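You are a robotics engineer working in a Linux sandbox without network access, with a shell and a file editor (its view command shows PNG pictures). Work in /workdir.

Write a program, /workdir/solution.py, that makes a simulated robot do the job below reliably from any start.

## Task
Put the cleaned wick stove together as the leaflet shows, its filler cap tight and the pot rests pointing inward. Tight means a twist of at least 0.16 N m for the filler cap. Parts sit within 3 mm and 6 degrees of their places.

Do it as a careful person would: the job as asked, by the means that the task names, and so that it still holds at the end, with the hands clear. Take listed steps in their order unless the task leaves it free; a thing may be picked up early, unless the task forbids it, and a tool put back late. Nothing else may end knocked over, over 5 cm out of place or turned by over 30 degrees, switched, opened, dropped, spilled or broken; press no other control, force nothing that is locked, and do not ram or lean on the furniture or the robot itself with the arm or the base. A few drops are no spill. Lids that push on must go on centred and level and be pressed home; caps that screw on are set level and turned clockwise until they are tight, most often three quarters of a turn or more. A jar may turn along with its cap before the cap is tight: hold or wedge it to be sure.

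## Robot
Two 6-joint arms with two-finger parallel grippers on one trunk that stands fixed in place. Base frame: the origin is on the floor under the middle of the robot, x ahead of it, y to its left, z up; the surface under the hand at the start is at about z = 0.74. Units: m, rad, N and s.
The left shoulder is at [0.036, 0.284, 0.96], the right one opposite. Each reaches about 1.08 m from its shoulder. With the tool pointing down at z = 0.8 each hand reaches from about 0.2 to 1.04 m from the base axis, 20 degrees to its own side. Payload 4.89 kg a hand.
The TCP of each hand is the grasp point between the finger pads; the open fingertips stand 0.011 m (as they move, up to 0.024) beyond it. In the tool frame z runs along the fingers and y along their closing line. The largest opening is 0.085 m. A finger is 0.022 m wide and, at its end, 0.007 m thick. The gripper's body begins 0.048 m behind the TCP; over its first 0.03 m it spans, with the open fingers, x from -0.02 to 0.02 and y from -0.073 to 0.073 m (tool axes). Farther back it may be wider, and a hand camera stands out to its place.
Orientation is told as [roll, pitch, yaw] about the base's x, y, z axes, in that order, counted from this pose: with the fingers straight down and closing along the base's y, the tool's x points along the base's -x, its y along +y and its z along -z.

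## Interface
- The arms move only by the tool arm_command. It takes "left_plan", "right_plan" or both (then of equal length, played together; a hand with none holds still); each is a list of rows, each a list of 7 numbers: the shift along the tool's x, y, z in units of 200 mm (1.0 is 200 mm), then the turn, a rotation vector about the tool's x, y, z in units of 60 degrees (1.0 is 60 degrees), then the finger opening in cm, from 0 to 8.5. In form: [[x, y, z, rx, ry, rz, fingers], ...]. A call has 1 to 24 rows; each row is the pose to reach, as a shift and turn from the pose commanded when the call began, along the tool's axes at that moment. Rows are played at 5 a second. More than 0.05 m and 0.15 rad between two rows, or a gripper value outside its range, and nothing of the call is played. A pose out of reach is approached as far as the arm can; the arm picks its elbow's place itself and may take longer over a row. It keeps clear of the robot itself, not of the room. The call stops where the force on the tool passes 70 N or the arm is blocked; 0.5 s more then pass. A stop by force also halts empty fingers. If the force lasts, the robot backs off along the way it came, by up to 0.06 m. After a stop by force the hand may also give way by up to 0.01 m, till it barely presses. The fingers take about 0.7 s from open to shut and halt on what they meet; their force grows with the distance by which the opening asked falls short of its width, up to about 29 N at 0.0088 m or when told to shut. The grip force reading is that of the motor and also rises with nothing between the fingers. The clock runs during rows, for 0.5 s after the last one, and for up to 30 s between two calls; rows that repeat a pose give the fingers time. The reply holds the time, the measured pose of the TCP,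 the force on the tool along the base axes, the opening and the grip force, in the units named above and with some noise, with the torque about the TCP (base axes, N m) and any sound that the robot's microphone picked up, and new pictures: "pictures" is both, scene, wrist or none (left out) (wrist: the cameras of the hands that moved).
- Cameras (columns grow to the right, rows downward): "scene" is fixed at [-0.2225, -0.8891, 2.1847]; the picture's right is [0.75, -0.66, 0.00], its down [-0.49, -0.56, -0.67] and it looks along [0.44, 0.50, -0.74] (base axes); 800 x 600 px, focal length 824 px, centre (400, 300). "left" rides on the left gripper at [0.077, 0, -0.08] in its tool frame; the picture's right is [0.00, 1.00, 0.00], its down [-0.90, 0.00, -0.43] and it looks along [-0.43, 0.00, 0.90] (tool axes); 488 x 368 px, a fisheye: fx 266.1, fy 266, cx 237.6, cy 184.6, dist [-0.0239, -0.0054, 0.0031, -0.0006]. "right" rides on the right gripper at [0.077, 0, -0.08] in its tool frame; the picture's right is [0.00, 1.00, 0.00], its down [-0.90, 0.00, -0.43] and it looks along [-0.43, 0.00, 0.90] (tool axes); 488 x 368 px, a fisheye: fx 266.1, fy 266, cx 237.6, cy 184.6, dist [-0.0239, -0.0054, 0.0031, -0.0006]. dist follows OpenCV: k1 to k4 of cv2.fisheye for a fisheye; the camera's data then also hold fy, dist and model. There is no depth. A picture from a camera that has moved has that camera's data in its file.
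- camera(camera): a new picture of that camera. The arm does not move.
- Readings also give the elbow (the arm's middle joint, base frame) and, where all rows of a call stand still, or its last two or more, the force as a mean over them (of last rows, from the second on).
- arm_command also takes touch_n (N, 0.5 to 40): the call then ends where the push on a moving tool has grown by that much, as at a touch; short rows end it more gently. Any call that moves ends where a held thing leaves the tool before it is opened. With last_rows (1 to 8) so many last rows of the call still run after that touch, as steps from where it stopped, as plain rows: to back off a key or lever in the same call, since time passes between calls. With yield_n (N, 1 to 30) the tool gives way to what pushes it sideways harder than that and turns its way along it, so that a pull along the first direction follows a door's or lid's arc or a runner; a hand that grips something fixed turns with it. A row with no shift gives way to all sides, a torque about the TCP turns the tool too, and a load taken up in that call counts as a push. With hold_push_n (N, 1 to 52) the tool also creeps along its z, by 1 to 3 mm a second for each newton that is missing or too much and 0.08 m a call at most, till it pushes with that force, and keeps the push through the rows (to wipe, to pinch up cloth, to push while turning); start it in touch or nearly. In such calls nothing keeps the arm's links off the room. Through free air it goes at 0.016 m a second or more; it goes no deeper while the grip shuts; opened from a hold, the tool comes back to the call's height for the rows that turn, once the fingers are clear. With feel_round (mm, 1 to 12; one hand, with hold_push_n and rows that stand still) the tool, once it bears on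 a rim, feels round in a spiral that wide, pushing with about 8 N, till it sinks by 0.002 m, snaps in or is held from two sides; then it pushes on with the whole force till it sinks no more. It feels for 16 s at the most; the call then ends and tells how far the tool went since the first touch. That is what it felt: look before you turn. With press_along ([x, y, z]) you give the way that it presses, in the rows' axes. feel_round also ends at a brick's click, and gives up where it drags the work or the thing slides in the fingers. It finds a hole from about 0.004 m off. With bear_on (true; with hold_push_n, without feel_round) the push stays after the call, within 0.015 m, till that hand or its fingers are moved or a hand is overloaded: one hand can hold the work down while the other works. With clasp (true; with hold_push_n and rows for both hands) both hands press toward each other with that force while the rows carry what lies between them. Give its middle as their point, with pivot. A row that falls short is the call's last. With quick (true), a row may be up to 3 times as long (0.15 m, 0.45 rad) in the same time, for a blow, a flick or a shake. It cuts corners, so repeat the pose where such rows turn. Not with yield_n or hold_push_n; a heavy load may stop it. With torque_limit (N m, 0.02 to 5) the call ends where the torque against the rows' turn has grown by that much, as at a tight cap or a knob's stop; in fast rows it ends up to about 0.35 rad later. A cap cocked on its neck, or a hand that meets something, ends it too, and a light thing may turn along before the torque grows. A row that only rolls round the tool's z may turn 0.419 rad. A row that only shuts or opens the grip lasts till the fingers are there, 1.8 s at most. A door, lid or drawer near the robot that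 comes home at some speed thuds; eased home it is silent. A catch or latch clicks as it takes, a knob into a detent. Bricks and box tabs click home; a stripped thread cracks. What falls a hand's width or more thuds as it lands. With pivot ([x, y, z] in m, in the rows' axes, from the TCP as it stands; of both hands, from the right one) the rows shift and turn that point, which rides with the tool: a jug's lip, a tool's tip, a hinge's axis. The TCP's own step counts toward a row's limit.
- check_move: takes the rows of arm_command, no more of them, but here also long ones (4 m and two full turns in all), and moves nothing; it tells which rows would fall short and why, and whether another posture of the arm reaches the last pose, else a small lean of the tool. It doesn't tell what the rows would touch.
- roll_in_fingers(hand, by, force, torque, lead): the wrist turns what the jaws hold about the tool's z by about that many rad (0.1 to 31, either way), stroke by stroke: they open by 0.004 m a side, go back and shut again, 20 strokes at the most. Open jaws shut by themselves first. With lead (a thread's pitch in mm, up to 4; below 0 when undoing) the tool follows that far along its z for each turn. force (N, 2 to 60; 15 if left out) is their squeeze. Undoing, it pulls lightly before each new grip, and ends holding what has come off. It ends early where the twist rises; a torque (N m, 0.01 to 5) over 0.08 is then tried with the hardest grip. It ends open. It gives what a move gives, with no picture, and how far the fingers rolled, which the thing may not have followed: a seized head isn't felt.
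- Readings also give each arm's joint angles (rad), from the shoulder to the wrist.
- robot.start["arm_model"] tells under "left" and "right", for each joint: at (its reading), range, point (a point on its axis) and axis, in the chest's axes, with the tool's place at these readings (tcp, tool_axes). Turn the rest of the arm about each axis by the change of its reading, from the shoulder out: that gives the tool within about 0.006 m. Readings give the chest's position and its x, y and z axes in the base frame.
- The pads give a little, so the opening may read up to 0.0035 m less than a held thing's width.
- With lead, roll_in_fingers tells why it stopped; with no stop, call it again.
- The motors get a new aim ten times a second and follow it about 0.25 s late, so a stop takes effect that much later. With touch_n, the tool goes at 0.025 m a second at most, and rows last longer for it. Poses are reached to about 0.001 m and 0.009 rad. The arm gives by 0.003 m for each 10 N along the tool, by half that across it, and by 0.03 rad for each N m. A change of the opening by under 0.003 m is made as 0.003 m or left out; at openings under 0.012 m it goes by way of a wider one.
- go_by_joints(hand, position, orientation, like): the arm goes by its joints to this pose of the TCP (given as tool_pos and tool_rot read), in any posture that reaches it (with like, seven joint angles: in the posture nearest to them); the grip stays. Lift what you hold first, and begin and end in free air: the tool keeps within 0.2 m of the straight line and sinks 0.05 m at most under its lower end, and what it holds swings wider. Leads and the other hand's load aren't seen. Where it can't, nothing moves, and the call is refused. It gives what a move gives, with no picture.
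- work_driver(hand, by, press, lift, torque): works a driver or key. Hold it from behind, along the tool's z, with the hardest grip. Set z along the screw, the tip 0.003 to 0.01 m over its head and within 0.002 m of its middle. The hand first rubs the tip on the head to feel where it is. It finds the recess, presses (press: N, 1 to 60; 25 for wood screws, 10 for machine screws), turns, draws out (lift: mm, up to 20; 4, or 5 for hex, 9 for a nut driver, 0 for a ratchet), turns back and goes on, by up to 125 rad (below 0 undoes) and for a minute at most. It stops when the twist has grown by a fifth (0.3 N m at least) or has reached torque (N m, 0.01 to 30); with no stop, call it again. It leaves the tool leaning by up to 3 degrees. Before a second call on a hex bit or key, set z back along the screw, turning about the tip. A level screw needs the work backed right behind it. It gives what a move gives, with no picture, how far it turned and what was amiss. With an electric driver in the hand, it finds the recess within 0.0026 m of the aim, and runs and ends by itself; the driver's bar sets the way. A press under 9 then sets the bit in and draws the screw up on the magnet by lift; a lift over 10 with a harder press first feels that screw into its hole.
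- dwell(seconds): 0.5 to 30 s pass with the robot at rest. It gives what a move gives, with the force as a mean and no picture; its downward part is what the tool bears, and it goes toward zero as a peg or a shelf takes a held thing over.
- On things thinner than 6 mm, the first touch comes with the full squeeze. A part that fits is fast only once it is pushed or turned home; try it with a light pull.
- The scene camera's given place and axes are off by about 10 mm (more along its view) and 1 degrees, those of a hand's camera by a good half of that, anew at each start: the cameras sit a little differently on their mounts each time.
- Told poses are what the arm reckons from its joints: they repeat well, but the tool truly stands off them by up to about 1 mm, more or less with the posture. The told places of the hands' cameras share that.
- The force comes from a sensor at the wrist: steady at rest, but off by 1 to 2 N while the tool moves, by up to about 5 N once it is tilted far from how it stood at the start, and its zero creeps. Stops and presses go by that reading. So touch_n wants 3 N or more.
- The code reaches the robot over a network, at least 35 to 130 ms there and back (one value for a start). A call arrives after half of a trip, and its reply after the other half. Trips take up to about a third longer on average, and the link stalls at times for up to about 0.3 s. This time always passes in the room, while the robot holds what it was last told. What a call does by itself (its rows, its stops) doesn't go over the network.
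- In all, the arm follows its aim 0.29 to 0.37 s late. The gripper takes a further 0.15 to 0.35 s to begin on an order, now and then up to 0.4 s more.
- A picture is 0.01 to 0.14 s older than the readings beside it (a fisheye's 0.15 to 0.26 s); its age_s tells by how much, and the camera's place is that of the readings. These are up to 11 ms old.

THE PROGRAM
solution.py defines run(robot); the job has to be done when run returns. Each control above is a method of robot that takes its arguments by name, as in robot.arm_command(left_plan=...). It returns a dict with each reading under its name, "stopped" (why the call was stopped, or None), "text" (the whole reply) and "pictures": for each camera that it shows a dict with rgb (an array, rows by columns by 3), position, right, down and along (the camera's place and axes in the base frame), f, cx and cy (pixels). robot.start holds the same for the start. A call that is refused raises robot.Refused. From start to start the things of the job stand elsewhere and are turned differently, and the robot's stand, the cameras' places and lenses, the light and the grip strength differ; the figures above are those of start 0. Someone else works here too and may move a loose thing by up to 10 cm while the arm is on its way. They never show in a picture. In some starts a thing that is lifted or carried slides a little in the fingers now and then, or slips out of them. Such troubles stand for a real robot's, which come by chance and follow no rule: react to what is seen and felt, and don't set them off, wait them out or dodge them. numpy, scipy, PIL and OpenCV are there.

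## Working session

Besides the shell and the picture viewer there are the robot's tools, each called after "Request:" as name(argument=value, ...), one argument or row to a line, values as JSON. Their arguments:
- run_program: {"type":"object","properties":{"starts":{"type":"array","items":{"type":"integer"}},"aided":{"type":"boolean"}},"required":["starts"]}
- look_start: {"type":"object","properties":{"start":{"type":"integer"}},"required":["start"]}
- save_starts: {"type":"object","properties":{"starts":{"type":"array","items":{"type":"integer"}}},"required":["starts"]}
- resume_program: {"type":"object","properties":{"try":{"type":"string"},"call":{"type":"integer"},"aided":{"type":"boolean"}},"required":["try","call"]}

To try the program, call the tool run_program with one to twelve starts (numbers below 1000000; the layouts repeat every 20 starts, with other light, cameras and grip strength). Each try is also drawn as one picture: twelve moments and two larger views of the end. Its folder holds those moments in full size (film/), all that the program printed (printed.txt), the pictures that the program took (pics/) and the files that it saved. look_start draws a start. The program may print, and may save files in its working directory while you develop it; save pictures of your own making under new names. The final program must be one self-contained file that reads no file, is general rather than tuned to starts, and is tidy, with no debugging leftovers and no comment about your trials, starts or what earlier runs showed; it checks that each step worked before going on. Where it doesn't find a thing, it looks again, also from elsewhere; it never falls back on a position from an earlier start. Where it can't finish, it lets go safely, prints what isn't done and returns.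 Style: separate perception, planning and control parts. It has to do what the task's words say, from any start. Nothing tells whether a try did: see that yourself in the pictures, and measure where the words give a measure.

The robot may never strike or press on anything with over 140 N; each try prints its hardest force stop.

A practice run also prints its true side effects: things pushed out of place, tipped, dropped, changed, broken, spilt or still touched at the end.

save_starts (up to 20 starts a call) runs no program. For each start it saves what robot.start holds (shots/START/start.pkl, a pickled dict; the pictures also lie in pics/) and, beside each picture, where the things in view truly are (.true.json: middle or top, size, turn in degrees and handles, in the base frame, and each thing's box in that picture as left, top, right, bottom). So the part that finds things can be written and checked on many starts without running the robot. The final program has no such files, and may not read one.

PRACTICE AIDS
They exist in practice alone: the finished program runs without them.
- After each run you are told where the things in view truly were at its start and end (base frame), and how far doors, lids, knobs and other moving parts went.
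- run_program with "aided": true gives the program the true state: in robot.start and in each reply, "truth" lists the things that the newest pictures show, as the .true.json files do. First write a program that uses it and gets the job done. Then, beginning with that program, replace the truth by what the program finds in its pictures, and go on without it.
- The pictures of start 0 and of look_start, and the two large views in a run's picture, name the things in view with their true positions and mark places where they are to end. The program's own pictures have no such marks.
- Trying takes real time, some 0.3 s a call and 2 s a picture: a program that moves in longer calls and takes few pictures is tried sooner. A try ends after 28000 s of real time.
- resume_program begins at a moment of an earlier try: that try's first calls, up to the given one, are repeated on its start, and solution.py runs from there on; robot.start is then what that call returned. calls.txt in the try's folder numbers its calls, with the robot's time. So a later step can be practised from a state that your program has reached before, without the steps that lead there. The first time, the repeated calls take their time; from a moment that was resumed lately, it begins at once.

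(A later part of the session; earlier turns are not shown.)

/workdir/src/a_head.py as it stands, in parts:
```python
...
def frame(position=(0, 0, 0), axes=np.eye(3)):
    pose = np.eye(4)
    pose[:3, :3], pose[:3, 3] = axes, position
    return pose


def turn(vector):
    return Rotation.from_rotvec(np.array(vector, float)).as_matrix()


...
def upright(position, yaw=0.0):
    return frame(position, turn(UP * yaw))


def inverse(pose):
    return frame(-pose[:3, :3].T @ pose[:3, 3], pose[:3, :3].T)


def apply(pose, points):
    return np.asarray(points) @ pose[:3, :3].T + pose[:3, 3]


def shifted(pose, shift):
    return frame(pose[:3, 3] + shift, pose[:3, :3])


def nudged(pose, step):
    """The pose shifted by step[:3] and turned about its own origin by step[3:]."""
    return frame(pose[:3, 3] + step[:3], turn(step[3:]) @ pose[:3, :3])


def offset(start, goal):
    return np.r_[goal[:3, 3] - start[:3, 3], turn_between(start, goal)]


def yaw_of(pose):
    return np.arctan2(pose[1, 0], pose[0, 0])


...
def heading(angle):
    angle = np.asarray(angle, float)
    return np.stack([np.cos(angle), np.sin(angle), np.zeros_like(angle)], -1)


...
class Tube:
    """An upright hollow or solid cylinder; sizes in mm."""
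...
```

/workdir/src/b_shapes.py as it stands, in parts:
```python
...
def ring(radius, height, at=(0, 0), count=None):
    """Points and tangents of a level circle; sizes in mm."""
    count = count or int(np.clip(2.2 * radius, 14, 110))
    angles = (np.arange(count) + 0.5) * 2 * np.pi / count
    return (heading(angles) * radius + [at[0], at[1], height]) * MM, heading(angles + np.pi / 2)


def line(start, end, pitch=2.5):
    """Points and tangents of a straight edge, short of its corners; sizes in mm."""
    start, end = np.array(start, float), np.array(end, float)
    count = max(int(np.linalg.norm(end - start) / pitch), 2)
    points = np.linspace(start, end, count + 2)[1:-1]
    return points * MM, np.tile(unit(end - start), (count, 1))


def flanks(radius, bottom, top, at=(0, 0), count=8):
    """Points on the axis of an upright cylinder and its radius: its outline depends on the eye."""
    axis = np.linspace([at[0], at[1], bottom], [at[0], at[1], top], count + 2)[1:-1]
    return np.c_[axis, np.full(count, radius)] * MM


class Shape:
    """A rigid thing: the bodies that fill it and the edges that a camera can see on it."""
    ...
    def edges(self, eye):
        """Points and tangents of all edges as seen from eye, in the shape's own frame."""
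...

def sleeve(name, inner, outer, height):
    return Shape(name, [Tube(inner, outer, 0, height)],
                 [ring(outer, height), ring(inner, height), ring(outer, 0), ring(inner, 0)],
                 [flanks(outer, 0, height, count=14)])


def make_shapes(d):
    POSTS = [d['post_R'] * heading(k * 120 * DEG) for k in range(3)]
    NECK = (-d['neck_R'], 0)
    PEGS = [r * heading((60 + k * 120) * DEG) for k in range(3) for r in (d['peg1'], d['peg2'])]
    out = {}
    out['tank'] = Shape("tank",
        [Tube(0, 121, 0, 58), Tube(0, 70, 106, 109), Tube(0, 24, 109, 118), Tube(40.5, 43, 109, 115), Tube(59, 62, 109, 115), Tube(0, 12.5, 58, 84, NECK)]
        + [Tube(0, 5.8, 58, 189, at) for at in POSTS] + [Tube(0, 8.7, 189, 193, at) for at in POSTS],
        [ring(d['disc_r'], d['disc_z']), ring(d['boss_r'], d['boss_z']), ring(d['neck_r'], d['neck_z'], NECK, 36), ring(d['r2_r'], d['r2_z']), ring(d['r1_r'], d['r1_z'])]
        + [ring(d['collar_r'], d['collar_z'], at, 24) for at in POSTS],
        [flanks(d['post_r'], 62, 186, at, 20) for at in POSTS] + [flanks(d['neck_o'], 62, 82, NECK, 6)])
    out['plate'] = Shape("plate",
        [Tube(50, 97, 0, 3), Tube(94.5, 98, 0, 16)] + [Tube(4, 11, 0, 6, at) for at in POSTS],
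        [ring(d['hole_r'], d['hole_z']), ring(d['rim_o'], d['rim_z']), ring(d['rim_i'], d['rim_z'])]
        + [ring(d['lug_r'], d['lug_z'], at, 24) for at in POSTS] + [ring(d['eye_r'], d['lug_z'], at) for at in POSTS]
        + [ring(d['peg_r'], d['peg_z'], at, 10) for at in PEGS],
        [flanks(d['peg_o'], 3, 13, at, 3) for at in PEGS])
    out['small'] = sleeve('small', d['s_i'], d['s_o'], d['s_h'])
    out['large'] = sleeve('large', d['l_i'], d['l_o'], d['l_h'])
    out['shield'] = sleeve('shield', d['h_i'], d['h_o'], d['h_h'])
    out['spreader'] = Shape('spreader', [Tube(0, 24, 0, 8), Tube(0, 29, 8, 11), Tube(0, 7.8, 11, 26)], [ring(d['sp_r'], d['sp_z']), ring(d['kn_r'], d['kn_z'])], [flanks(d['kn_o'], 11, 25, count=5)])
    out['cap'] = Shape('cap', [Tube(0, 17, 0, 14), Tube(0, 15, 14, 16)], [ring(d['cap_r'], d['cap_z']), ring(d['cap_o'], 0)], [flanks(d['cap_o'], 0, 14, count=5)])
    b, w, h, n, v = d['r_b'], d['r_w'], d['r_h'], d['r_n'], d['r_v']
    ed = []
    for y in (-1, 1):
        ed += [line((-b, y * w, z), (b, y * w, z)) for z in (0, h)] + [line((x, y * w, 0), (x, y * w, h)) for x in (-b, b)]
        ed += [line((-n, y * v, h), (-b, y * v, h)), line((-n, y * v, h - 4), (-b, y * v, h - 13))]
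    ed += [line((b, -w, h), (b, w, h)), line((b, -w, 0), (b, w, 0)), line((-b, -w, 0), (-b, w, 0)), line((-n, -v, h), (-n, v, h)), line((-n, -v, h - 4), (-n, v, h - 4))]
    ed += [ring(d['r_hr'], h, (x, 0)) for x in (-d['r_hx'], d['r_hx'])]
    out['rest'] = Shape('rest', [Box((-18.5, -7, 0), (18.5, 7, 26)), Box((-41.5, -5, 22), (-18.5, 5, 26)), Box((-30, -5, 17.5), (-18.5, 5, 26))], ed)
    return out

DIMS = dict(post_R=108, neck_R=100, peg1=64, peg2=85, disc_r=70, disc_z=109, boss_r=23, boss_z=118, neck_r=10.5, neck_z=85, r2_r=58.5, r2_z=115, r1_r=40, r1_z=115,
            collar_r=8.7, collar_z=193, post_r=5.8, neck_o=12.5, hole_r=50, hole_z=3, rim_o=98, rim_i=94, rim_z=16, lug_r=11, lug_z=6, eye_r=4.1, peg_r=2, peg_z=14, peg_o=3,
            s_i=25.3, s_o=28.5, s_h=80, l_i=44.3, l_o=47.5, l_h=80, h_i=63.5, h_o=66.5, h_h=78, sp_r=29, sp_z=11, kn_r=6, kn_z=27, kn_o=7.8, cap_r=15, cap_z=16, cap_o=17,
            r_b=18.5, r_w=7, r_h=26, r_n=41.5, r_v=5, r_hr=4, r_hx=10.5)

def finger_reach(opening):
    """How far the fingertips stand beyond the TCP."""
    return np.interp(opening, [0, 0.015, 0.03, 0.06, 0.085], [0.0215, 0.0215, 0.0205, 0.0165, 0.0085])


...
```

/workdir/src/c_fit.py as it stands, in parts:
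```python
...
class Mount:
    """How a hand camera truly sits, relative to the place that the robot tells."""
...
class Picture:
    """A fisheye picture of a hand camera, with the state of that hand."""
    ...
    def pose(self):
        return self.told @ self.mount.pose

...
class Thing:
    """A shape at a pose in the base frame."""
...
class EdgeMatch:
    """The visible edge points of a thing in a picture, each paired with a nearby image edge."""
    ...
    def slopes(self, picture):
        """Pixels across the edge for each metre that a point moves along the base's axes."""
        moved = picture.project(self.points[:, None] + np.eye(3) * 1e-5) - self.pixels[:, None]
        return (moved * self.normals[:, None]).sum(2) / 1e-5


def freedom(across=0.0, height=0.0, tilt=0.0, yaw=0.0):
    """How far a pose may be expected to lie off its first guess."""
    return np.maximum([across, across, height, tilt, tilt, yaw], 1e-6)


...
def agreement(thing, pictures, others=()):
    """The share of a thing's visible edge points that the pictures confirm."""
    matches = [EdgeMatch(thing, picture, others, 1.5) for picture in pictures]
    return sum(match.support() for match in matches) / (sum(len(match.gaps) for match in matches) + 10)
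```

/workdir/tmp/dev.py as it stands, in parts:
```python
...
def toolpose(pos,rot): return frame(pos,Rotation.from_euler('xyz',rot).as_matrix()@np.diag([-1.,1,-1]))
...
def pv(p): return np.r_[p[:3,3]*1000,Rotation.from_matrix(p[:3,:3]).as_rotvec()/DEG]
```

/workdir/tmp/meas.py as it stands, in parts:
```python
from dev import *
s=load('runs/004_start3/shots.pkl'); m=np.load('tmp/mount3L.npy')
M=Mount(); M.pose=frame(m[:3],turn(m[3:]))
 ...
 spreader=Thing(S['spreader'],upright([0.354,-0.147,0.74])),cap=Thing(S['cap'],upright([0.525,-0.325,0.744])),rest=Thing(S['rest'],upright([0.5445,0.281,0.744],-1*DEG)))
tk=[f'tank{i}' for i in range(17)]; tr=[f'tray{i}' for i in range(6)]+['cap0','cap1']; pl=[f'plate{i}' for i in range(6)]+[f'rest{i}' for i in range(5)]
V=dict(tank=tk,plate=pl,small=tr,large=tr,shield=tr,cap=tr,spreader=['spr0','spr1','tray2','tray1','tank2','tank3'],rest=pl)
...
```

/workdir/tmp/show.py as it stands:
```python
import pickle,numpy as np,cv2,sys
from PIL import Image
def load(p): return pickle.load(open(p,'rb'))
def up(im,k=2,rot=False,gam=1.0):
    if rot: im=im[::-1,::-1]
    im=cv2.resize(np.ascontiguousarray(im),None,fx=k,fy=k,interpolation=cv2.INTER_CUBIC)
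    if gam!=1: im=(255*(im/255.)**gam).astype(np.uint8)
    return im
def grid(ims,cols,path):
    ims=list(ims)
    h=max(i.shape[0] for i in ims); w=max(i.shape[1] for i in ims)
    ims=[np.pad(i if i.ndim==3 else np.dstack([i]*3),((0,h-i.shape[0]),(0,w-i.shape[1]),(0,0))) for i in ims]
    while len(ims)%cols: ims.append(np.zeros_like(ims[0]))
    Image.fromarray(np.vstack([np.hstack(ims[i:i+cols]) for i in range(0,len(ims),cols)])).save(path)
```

View /workdir/tmp/a.png

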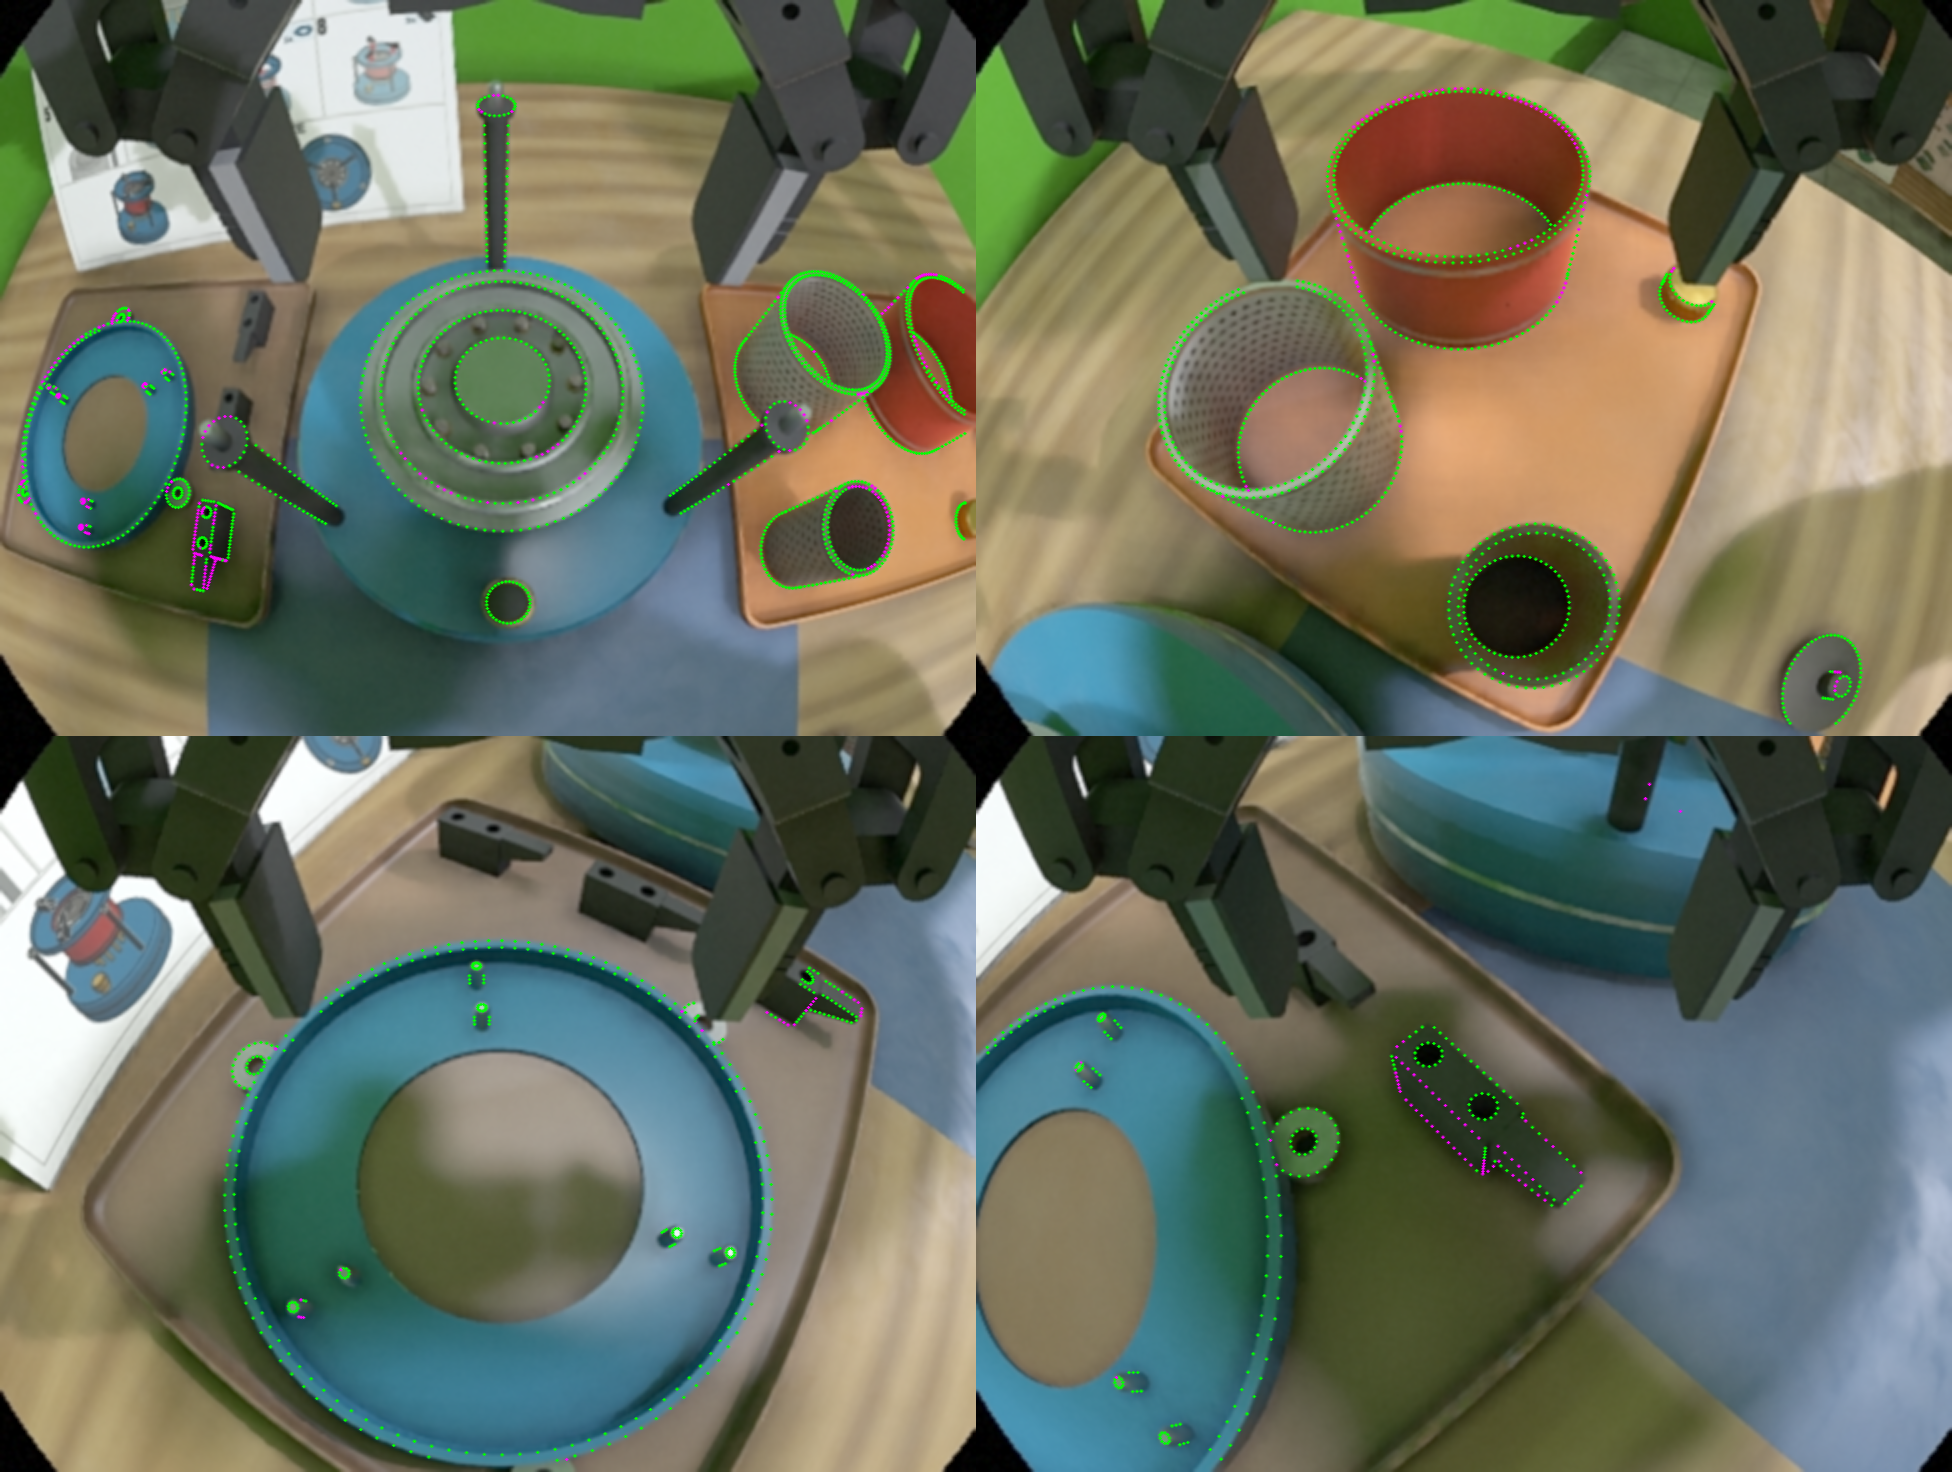

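```bash
cd /workdir; sed -i 's/\[Tube(50, 97, 0, 3), Tube(94.5, 98, 0, 16)\] + \[Tube(4, 11, 0, 6, at) for at in POSTS\]/[Tube(52, 98, 0, 1), Tube(95.6, 99, 0, 13.7)] + [Tube(4.3, 10.6, 0, 7, at) for at in POSTS]/; s/Tube(0, 70, 106, 109), Tube(0, 24, 109, 118), Tube(40.5, 43, 109, 115), Tube(59, 62, 109, 115)/Tube(0, 68.5, 107, 109.5), Tube(0, 22, 109, 118.5), Tube(40, 42, 109, 115.5), Tube(58, 61, 109, 115.5)/' src/b_shapes.py
cat > tmp/meas2.py <<'E'
from dev import *
s=load('runs/004_start3/shots.pkl'); m=np.load('tmp/mount3L.npy')
M=Mount(); M.pose=frame(m[:3],turn(m[3:]))
P={n:Picture(s[n]['pic'],M,toolpose(s[n]['pos'],s[n]['rot']),0.085) for n in s}
d=dict(DIMS); d.update({'post_R': 108.05, 'neck_R': 100.7, 'disc_r': 69.01, 'disc_z': 110, 'boss_r': 21.88, 'boss_z': 119, 'neck_r': 10.32, 'neck_z': 84, 'r2_r': 57.63, 'r2_z': 116, 'r1_r': 39.59, 'r1_z': 116, 'collar_r': 8.87, 'collar_z': 192, 'post_r': 5.84, 'neck_o': 12.45,'peg1': 62.89, 'peg2': 83.89, 'hole_r': 51.47, 'hole_z': 1.0, 'rim_o': 99.26, 'rim_i': 95.35, 'rim_z': 14, 'lug_r': 10.72, 'lug_z': 7, 'eye_r': 4.14, 'peg_r': 1.63, 'peg_z': 16, 'peg_o': 2.96,'sp_z':9.5})
S=make_shapes(d)
T=dict(tank=Thing(S['tank'],upright([0.6134,0.0877,0.7408],2*DEG)),plate=Thing(S['plate'],upright([0.6128,0.419,0.7448],6.7*DEG)),
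 small=Thing(S['small'],upright([0.5339,-0.1204,0.7448])),large=Thing(S['large'],upright([0.6657,-0.1385,0.7448])),shield=Thing(S['shield'],upright([0.6608,-0.2828,0.7448])),
 spreader=Thing(S['spreader'],upright([0.355,-0.147,0.7408])),cap=Thing(S['cap'],upright([0.5254,-0.3265,0.7448])),rest=Thing(S['rest'],upright([0.5455,0.2807,0.7448],-1.5*DEG)))
tk=[f'tank{i}' for i in range(17)]; tr=[f'tray{i}' for i in range(6)]+['cap0','cap1']; pl=[f'plate{i}' for i in range(6)]+[f'rest{i}' for i in range(5)]
V=dict(tank=tk,plate=pl,small=tr,large=tr,shield=tr,cap=tr,spreader=['spr0','spr1','tray2','tray1','tank2','tank3'],rest=pl)
ks=[k for k in d if k not in ('s_h','l_h','h_h','r_h','peg_z','kn_z')]
names=list(T); n0=len(ks); nv=n0+4*len(T)+6+1
for it in range(7):
    alt=[]
    for q in ks:
        e=dict(d); e[q]+=1e-7; alt.append(make_shapes(e))
    A=[];b=[];w=[]
    for i,(k,t) in enumerate(T.items()):
        for n in V[k]:
            p=P[n]; mt=EdgeMatch(t,p,T.values(),2 if it<3 else 1.5); sl=mt.slopes(p); eye=apply(inverse(t.pose),p.eye); base=t.shape.edges(eye)[0]
            row=np.zeros((len(sl),nv))
            for j,a in enumerate(alt):
                pts=a[k].edges(eye)[0]
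                if len(pts)==len(base): row[:,j]=(((pts-base)@t.pose[:3,:3].T)[mt.seen]*sl).sum(1)/1e-7
            row[:,n0+4*i:n0+4*i+2]=sl[:,:2]*MM; row[:,n0+4*i+3]=np.cross(mt.points-t.position,sl)[:,2]*0.01*(k in('tank','plate','rest')); row[:,-1]=sl[:,2]*MM
            row[:,-7:-1]=-np.c_[sl@p.told[:3,:3],np.cross(mt.points-p.eye,sl)@p.told[:3,:3]]*MM
            A.append(row);b.append(mt.gaps);w.append(mt.weights)
    A=np.vstack(A);b=np.concatenate(b);w=np.concatenate(w); w=w/(1+(b/0.7)**2)
    st=np.linalg.solve(A.T@(A*w[:,None])+0.3*np.eye(nv),A.T@(w*b))
    for q,x in zip(ks,st): d[q]+=x
    S=make_shapes(d); M.pose=nudged(M.pose,st[-7:-1]*MM)
    for i,(k,t) in enumerate(T.items()):
        x=st[n0+4*i:n0+4*i+4]; t.shape=S[k]; t.pose=nudged(t.pose,np.array([x[0]*MM,x[1]*MM,st[-1]*MM,0,0,x[3]*0.01]))
print(offset(np.eye(4),M.pose)*1000, np.sqrt((w*b*b).sum()/w.sum()))
for k,t in T.items(): print(k,pv(t.pose))
print({q:round(float(d[q]),2) for q in d})
np.save('tmp/mount3L.npy',offset(np.eye(4),M.pose))
E
time python3 tmp/meas2.py
```

```text
[ 2.1   4.06  4.33 -9.13 -2.28 -5.34] 0.3418008321313181
tank [613.26  87.72 741.03   0.     0.     1.92]
plate [612.66 419.09 745.03   0.     0.     6.72]
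small [ 533.69 -120.35  745.03    0.      0.      0.  ]
large [ 665.71 -138.36  745.03    0.      0.      0.  ]
shield [ 660.64 -282.42  745.03    0.      0.      0.  ]
spreader [ 354.73 -147.22  741.03    0.      0.      0.  ]
cap [ 525.59 -325.57  745.03    0.      0.      0.  ]
rest [545.4  280.67 745.03   0.     0.    -1.38]
{'post_R': 108.1, 'neck_R': 100.85, 'peg1': 62.96, 'peg2': 84.0, 'disc_r': 69.06, 'disc_z': 109.59, 'boss_r': 21.92, 'boss_z': 118.84, 'neck_r': 10.06, 'neck_z': 84.19, 'r2_r': 57.14, 'r2_z': 116.8, 'r1_r': 39.39, 'r1_z': 116.61, 'collar_r': 8.88, 'collar_z': 191.75, 'post_r': 5.84, 'neck_o': 12.46, 'hole_r': 51.48, 'hole_z': 0.26, 'rim_o': 99.41, 'rim_i': 95.54, 'rim_z': 13.78, 'lug_r': 10.7, 'lug_z': 6.78, 'eye_r': 4.12, 'peg_r': 1.61, 'peg_z': 16.0, 'peg_o': 2.98, 's_i': 25.29, 's_o': 28.5, 's_h': 80.0, 'l_i': 44.43, 'l_o': 47.53, 'l_h': 80.0, 'h_i': 62.9, 'h_o': 66.4, 'h_h': 78.0, 'sp_r': 29.08, 'sp_z': 9.15, 'kn_r': 5.42, 'kn_z': 27.0, 'kn_o': 7.83, 'cap_r': 14.92, 'cap_z': 16.63, 'cap_o': 17.21, 'r_b': 18.38, 'r_w': 6.87, 'r_h': 26.0, 'r_n': 42.31, 'r_v': 4.96, 'r_hr': 3.71, 'r_hx': 10.49}
real	0m4.906s
user	0m4.665s
sys	0m0.227s
```

```bash
cd /workdir; python3 - <<'E'
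s=open('src/b_shapes.py').read()
a=s.index('def sleeve('); b=s.index('def finger_reach')
new='''def sleeve(name, inner, outer, height):
    return Shape(name, [Tube(inner, outer, 0, height)],
                 [ring(outer, height), ring(inner, height), ring(outer, 0), ring(inner, 0)],
                 [flanks(outer, 0, height, count=14)])


def tank_shape():
    bodies = [Tube(0, 121, 0, 58), Tube(0, 68.8, 107, 109.5), Tube(0, 22, 109, 118.5),
              Tube(39.5, 42, 109, 116), Tube(57.5, 61, 109, 116), Tube(0, 12.4, 58, 84, NECK)]
    edges = [ring(69.1, 109.6), ring(21.9, 118.9), ring(57.2, 116.8), ring(39.4, 116.6), ring(10.1, 84.2, NECK, 36)]
    cylinders = [flanks(12.5, 62, 82, NECK, 6)]
    for at in POSTS:
        bodies += [Tube(0, 5.8, 58, 189, at), Tube(0, 8.8, 189, 192, at), Tube(0, 3.3, 192, 205, at)]
        edges.append(ring(8.9, 191.8, at, 24))
        cylinders.append(flanks(5.85, 62, 186, at, 20))
    return Shape("stove tank", bodies, edges, cylinders)


def plate_shape():
    bodies = [Tube(52, 98, 0, 1), Tube(95.6, 99.2, 0, 13.7)]
    edges = [ring(51.5, 0.8), ring(99.4, 13.8), ring(95.5, 13.8)]
    for at in POSTS:
        bodies.append(Tube(4.2, 10.6, 0, 6.7, at))
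        edges += [ring(10.7, 6.8, at, 24), ring(4.1, 6.8, at)]
    return Shape("top plate", bodies, edges + [ring(1.6, 16, at, 10) for at in PEGS],
                 [flanks(3, 3, 13, at, 3) for at in PEGS])


def rest_shape():
    """The origin lies under the middle between the two holes; the nose points along -x."""
    end, side, top, tip, cheek = 18.4, 6.9, 26, -42.2, 5
    edges = [line((end, -side, z), (end, side, z)) for z in (0, top)]
    edges += [line((tip, -cheek, z), (tip, cheek, z)) for z in (top - 4, top)]
    edges += [line((-end, -side, 0), (-end, side, 0)), ring(3.7, top, (-10.5, 0)), ring(3.7, top, (10.5, 0))]
    for y, nose in ((-side, -cheek), (side, cheek)):
        edges += [line((-end, y, z), (end, y, z)) for z in (0, top)]
        edges += [line((x, y, 0), (x, y, top)) for x in (-end, end)]
        edges += [line((tip, nose, top), (-end, nose, top)), line((tip, nose, top - 4), (-end, nose, top - 13))]
    return Shape("pot rest", [Box((-end, -side, 0), (end, side, top)), Box((tip, -cheek, 22), (-end, cheek, top)),
                              Box((-30, -cheek, 17.5), (-end, cheek, top))], edges)


NECK = (-100.9, 0)
POSTS = [108 * heading(angle * DEG) for angle in (0, 120, 240)]
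PEGS = [radius * heading(angle * DEG) for angle in (60, 180, 300) for radius in (63, 84)]
TANK, PLATE, REST = tank_shape(), plate_shape(), rest_shape()
SMALL = sleeve("small burner sleeve", 25.3, 28.5, 80)
LARGE = sleeve("large burner sleeve", 44.4, 47.5, 80)
SHIELD = sleeve("heat shield", 63.0, 66.4, 78)
SPREADER = Shape("flame spreader", [Tube(0, 24, 0, 7), Tube(0, 29, 7, 9), Tube(0, 7.8, 9, 25)],
                 [ring(29, 9.2), ring(5.5, 27)], [flanks(7.8, 10, 25, count=5)])
CAP = Shape("filler cap", [Tube(0, 17, 0, 14), Tube(0, 15, 14, 16)],
            [ring(15, 16.3), ring(17.2, 0)], [flanks(17.2, 0, 14, count=5)])


'''
open('src/b_shapes.py','w').write(s[:a]+new+s[b:])
E
cat > src/f_arm.py <<'E'
# ======================================================================================
# Control
# ======================================================================================

DOWN = frame(axes=np.diag([-1.0, 1.0, -1.0]))


def hand_down(position, yaw=0.0):
    return upright(position, yaw) @ DOWN


class Arm:
    """One arm with its gripper and its camera."""

    MAX_ROWS = 24

    def __init__(self, robot, side):
        self.robot, self.side = robot, side
        self.mount = Mount()
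        self._read(robot.start)
        self.asked = min(self.opening, 0.085)

    def _read(self, reply):
        self.reply = reply
        axes = Rotation.from_euler("xyz", reply[self.side + "_tool_rot"]).as_matrix()
        self.pose = frame(reply[self.side + "_tool_pos"], axes) @ DOWN
        self.opening = reply[self.side + "_grip_width"]
        self.force = np.array(reply.get(self.side + "_mean force", reply[self.side + "_wrist_force"]))
        self.torque = np.array(reply[self.side + "_ft_torque"])
        self.joints = np.array(reply[self.side + "_joint angles"])
        return reply["stopped"]

    @property
    def position(self):
        return self.pose[:3, 3]

    def _row(self, pose):
        step = offset(np.eye(4), inverse(self.pose) @ pose)
        return [float(v) for v in (*step[:3] / 0.2, *step[3:] / (60 * DEG), self.asked * 100)]

    def play(self, poses, **options):
        """Plays the poses as rows; gives the reason of a stop, or None."""
        return self._read(self.robot.arm_command(**{self.side + "_plan": [self._row(p) for p in poses]}, **options))

    def move(self, *goals, pace=0.03, turn_pace=0.13, hold=0, **options):
        """Goes through the goals on straight lines, pace metres a row."""
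        poses, start = [], self.pose
        for goal in goals:
            step = offset(start, goal)
            count = int(max(np.linalg.norm(step[:3]) / pace, np.linalg.norm(step[3:]) / turn_pace)) + 1
            poses += [nudged(start, step * (k + 1) / count) for k in range(count)]
            start = goal
        poses += [start] * hold
        for first in range(0, len(poses), self.MAX_ROWS):
            stopped = self.play(poses[first:first + self.MAX_ROWS], **options)
            if stopped:
                return stopped
        return None

    def set_fingers(self, opening):
        self.asked = opening
        return self.play([self.pose] * 3)

    def picture(self):
        data = self.robot.camera(camera=self.side)["pictures"][self.side]
        return Picture(data, self.mount, self.pose, self.opening)


E
cat > tmp/hooks.py <<'E'
import pickle
LOG=[]
_pinit=Picture.__init__
def _pi(self,data,mount,tool,opening):
    _pinit(self,data,mount,tool,opening); self.index=len(LOG)
    LOG.append(dict(data=data,tool=tool,opening=opening,mount=mount.pose.copy(),tag=''))
Picture.__init__=_pi
np.set_printoptions(precision=2,suppress=True,linewidth=160)
def pv(p): return np.r_[p[:3,3]*1000,Rotation.from_matrix(p[:3,:3]).as_rotvec()/DEG]
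def st(a,tag=''):
    r=a.reply; extra=[l for l in r['text'].split('\n') if not l.startswith(('left_','right_','chest','t:','left joints','right joints'))]
    print(f"{tag:12s} t={r['t']}",pv(a.pose@DOWN),'w',a.opening,r[a.side+'_grasp_force'],'F',a.force,'T',a.torque,' | '.join(extra)[:300])
def save(): pickle.dump(LOG,open('log.pkl','wb'))
E
cat > tmp/mk.sh <<'E'
#!/bin/bash
cd /workdir; cat src/[a-x]_*.py tmp/hooks.py $1 > solution.py; python3 -c "import ast;ast.parse(open('solution.py').read())"
E
chmod +x tmp/mk.sh
cat > tmp/e1.py <<'E'
def run(robot):
    try: go(robot)
    finally: save()
def go(robot):
    L,R=Arm(robot,'left'),Arm(robot,'right')
    L.move(hand_down([0.5,0.45,1.1]))
    tank=Thing(TANK,upright([0.6125,0.0877,0.7405],1.9*DEG))
    pics=[]
    for yaw,down in [(0,0),(-70,0),(70,0),(130,0),(40,25),(0,-25)]:
        ax=turn(UP*yaw*DEG)@turn([0,down*DEG,0])@DOWN[:3,:3]
        p=tank.position+[0,0,0.12]-ax@(np.array([0.077,0,-0.08])+0.26*np.array([-0.431,0,0.902]))
        R.move(frame(p,ax),hold=2); pics.append(R.picture())
    fit({tank:freedom(0.01,0.005,0,0.05)},pics,mount=R.mount,reaches=(12,10,8,6,4,3,2,1.5,1.5))
    print('tank',pv(tank.pose),'mount',offset(np.eye(4),R.mount.pose)*1000,agreement(tank,pics))
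    cap=Thing(CAP,upright([0.525,-0.325,0.744]))
    R.move(hand_down([0.525,-0.325,1.0]),hand_down([0.525,-0.325,0.81]),hold=2); st(R,'above')
    p=R.picture(); fit({cap:freedom(0.005)},[p]); print('cap',pv(cap.pose),agreement(cap,[p]))
    R.set_fingers(0.055)
    R.move(hand_down(cap.position+[0,0,0.003+0.0205]),pace=0.01,touch_n=5); st(R,'down')
    R.set_fingers(0); st(R,'shut')
    p=R.picture(); fit({cap:freedom(0.003,0.001,0.03)},[p]); print('cap',pv(cap.pose),agreement(cap,[p]),pv(inverse(R.pose)@cap.pose))
    grip=inverse(R.pose)@cap.pose
    R.move(shifted(R.pose,UP*0.03),hold=3); st(R,'lifted')
    neck=apply(tank.pose,np.array([NECK[0],0,84.2])*MM)
    R.move(hand_down([0.45,-0.3,0.9]),hand_down([0.44,0.08,0.9]),hand_down(neck+[0,0,0.04]),hold=3); st(R,'hover')
    cap.pose=R.pose@grip
    p=R.picture(); fit({cap:freedom(0.002,0.001,0.03),tank:freedom(0.002,0.001,0,0.01)},[p]); print('cap',pv(inverse(R.pose)@cap.pose),agreement(cap,[p],[tank]),'tank',pv(tank.pose),agreement(tank,[p],[cap]))
    neck=apply(tank.pose,np.array([NECK[0],0,84.2])*MM)
    d=neck-cap.position; print('d',d*1000)
    R.move(shifted(R.pose,d+UP*0.004),pace=0.01,hold=2); st(R,'near')
    R.move(shifted(R.pose,-UP*0.02),pace=0.002,touch_n=4); st(R,'touch')
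    R.picture()
    for k in range(4):
        R._read(robot.roll_in_fingers(hand='right',by=3.0,torque=0.22,lead=2.0)); st(R,'roll'); print(R.reply['text'][:300] if k==0 else '', [k for k in R.reply if not k.startswith(('left','right'))])
        R.picture()
E
tmp/mk.sh tmp/e1.py
```

```text
(no output)
```

Request:
run_program(
  starts=[3],
)

```text
start 3: the program ran to its end; ended at 123 s after 33 calls; force stops 0; side effects: none; picture: runs/005_start3/film.png
truly, at the start (base frame, m): stove tank middle [0.612, 0.088, 0.842], turned -88.0 degrees; small burner sleeve middle [0.533, -0.12, 0.784], turned 180.0 degrees; large burner sleeve middle [0.665, -0.138, 0.784], turned 180.0 degrees; flame spreader middle [0.354, -0.147, 0.753], turned 68.0 degrees; heat shield middle [0.66, -0.282, 0.783], turned 180.0 degrees; top plate middle [0.622, 0.42, 0.752], turned -83.0 degrees; pot rest middle [0.533, 0.281, 0.757], turned -1.0 degrees; pot rest middle [0.615, 0.279, 0.757], turned -1.0 degrees; pot rest middle [0.697, 0.277, 0.757], turned -1.0 degrees; filler cap middle [0.525, -0.325, 0.752], turned 180.0 degrees; orange tray middle [0.615, -0.22, 0.747], turned -90.0 degrees; brown tray middle [0.619, 0.387, 0.747], turned -91.0 degrees; stove leaflet middle [0.901, 0.338, 0.873], turned -85.0 degrees
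truly, at the end (base frame, m): stove tank middle [0.635, 0.08, 0.842], turned -85.0 degrees; small burner sleeve middle [0.533, -0.12, 0.784], turned 180.0 degrees; large burner sleeve middle [0.665, -0.138, 0.784], turned 180.0 degrees; flame spreader middle [0.354, -0.147, 0.753], turned 68.0 degrees; heat shield middle [0.66, -0.282, 0.783], turned 180.0 degrees; top plate middle [0.622, 0.42, 0.752], turned -83.0 degrees; pot rest middle [0.533, 0.281, 0.757], turned -1.0 degrees; pot rest middle [0.615, 0.279, 0.757], turned -1.0 degrees; pot rest middle [0.697, 0.277, 0.757], turned -1.0 degrees; filler cap middle [0.535, 0.072, 0.824], turned -46.0 degrees; brown tray middle [0.619, 0.387, 0.747], turned -91.0 degrees; orange tray middle [0.615, -0.22, 0.747], turned -90.0 degrees

shut         t=33.9 [ 524.8  -324.7   767.2     0.      0.06   -0.29] w 0.034 35.3 F [ 0.61  0.32 -0.01] T [-0.07  0.07  0.01] 
cap [ 524.91 -324.91  744.4    -0.16    0.15    0.  ] 0.6164354265235639 [  -0.13   -0.21   22.8    -0.45 -179.91   -0.25]
lifted       t=35.5 [ 524.6  -324.7   797.6     0.      0.06   -0.29] w 0.034 35.5 F [ 0.51  0.71 -0.16] T [-0.09  0.11 -0.02] 
hover        t=41.0 [510.4   83.6  865.1    0.11  -0.17   0.11] w 0.034 36.2 F [ 0.38  0.28 -0.66] T [-0.02 -0.01 -0.01] 
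cap [  -0.26    0.1    22.59   -0.45 -179.77   -0.33] 0.5120410219761918 tank [611.51  87.12 739.95  -0.    -0.     1.72] 0.5675429352293254
d [ -0.07   0.36 -18.36]
near         t=42.5 [510.6   84.   851.3    0.11  -0.17   0.11] w 0.034 35.8 F [0.66 0.36 0.25] T [-0.09  0.12 -0.01] 
touch        t=44.6 [511.3   83.7  840.     0.    -0.17   0.11] w 0.034 35.4 F [ 0.3  0.  -0.3] T [-0.03  0.02 -0.03] stopped in row 8 (right hand): the force on the tool changed by as much as was asked; the commanded pose now lies on the row's line, as far along as the tool got
roll         t=78.8 [514.3   90.9  841.4    0.19  -0.55 -51.28] w 0.0848 0.0 F [ 0.12  0.98 -0.48] T [-0.03  0.02  0.01] fingers rolled: 3.002 | strokes: 3
t: 78.8
left_tool_pos: [0.4997, 0.4501, 1.0999]
left_tool_rot: [0.0, 0.0, 0.0]
left_wrist_force: [0.1, -0.3, 0.4]
left_mean force: [-0.02, -0.22, 0.52]
left_ft_torque: [0.06, -0.01, -0.02]
left_grip_width: 0.0853
left_grasp_force: 0.1
left_joint angles: [-0.377, -0.166, 0.0, 1.833, 1.667, 1.571, -0. ['stopped', 'text', 't', 'chest position', 'chest axes', 'fingers rolled', 'strokes', 'pictures']
roll         t=105.5 [514.2   91.6  836.9    0.43  -0.35 -40.68] w 0.0 25.7 F [ 0.    0.3  -0.27] T [-0.03  0.03  0.01] fingers rolled: 0.82 | strokes: 1 | stopped: the grip shut on nothing
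 ['stopped', 'text', 't', 'chest position', 'chest axes', 'fingers rolled', 'strokes', 'pictures']
roll         t=120.8 [514.3   91.8  833.7    0.43  -0.34 -51.79] w 0.0 29.0 F [-0.07  0.47 -0.08] T [-0.09 -0.01 -0.01] fingers rolled: 0.157 | strokes: 1 | stopped: the grip shut on nothing
 ['stopped', 'text', 't', 'chest position', 'chest axes', 'fingers rolled', 'strokes', 'pictures']
roll         t=123.0 [514.3   91.8  833.7    0.43  -0.34 -51.79] w 0.0 28.7 F [-0.03  0.49 -0.05] T [-0.06 -0.02 -0.01] fingers rolled: 0.0 | strokes: 0 | stopped: the jaws are shut, and hold nothing
 ['stopped', 'text', 't', 'chest position', 'chest axes', 'fingers rolled', 'strokes', 'pictures']
```

```bash
cd /workdir; head -6 runs/005_start3/printed.txt | cut -c1-200; cat >> tmp/dev.py <<'E'
def logpics(run):
    L=load(glob.glob(f'/workdir/runs/{run:03d}_*/log.pkl')[0]); out=[]
    for e in L:
        M=Mount(); M.pose=e['mount']; p=Picture(e['data'],M,e['tool'],e['opening']); p.rgb=e['data']['rgb']; p.e=e; out.append(p)
    return out
def lab(im,t): im=np.ascontiguousarray(im); cv2.putText(im,str(t),(5,im.shape[0]-8),0,0.6,(255,255,0),2); return im
E
python3 - <<'E'
import sys; sys.path.insert(0,'tmp')
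from dev import *
P=logpics(5)
grid([lab(up(p.rgb,1,True,0.8),i) for i,p in list(enumerate(P))[6:]],4,'tmp/a.png')
E
```

```text
tank [611.88  87.34 740.68  -0.    -0.     1.71] mount [ 2.45 -4.69  1.25  0.95 -5.98  2.74] 0.7252393382957864
above        t=28.0 [ 524.6  -325.    810.2    -0.11    0.17    0.17] w 0.0853 0.1 F [ 0.36  0.53 -0.72] T [-0.08 -0.04 -0.04] 
cap [ 525.03 -325.35  744.     -0.      0.      0.  ] 0.5481430248856655
down         t=32.2 [ 524.7  -324.9   767.1    -0.11    0.17   -0.29] w 0.0552 0.0 F [ 0.6  0.1 -0.1] T [-0.03  0.06  0.01] 
shut         t=33.9 [ 524.8  -324.7   767.2     0.      0.06   -0.29] w 0.034 35.3 F [ 0.61  0.32 -0.01] T [-0.07  0.07  0.01] 
cap [ 524.91 -324.91  744.4    -0.16    0.15    0.  ] 0.6164354265235639 [  -0.13   -0.21   22.8    -0.45 -179.91   -0.25]
```

View /workdir/tmp/a.png

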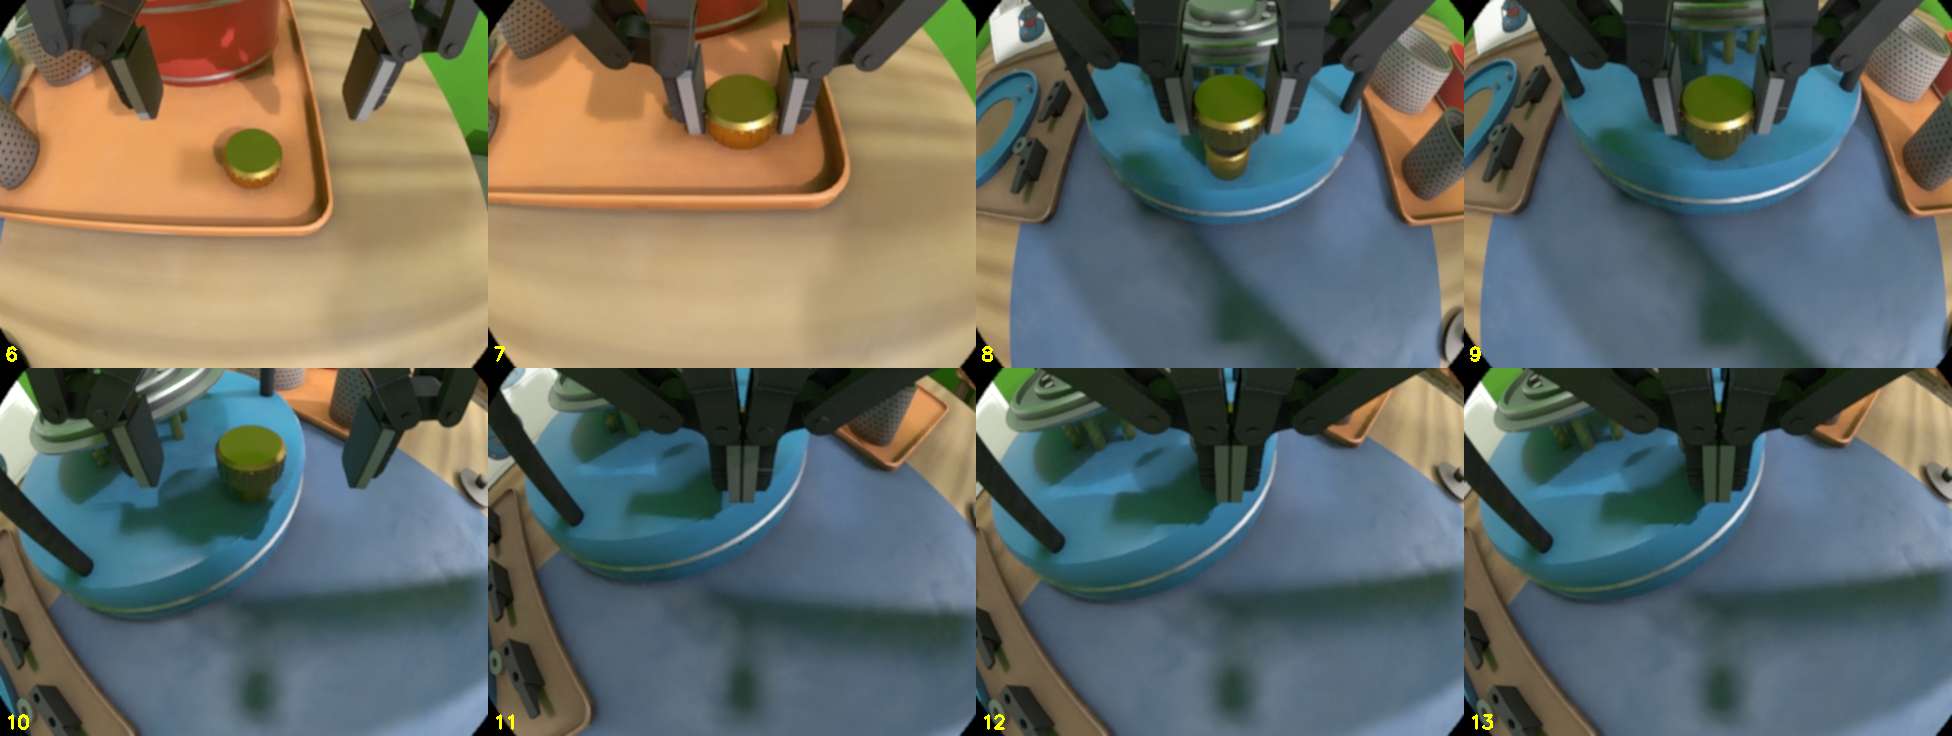

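```bash
cd /workdir; tail -12 runs/005_start3/calls.txt; cat > tmp/e1.py <<'E'
def run(robot):
    try: go(robot)
    finally: save()
def go(robot):
    R=Arm(robot,'right'); R.asked=0
    R.mount.pose=nudged(np.eye(4),np.array([ 2.45,-4.69,1.25,0.95,-5.98,2.74])*MM)
    c=R.position.copy(); total=0
    for k in range(14):
        y0=yaw_of(R.pose@DOWN)
        s=R.move(hand_down(R.position,-30*DEG),turn_pace=0.06,hold=2,torque_limit=0.2,hold_push_n=4); 
        total+=y0-yaw_of(R.pose@DOWN); st(R,f'turn {total:.2f}')
        if s: break
        z=R.position[2]
        R.set_fingers(0.042); R.move(hand_down([c[0],c[1],z],30*DEG),turn_pace=0.3,hold=1); R.set_fingers(0); st(R,'regrip')
    R._read(robot.dwell(seconds=1)); st(R,'dwell')
    for k in range(4):
        R.move(hand_down(R.position,yaw_of(R.pose@DOWN)-0.02),turn_pace=0.01,hold=3); st(R,'more')
        if abs(R.torque[2])>0.35: break
    R.set_fingers(0.042); R.move(shifted(R.pose,UP*0.04),hold=2); R.picture()
E
tmp/mk.sh tmp/e1.py
```

```text
22 41.0 s camera
23 42.5 s arm_command
24 44.6 s arm_command
25 44.6 s camera
26 78.8 s roll_in_fingers
27 78.9 s camera
28 105.5 s roll_in_fingers
29 105.5 s camera
30 120.8 s roll_in_fingers
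31 120.9 s camera
32 123.0 s roll_in_fingers
33 123.0 s camera
```

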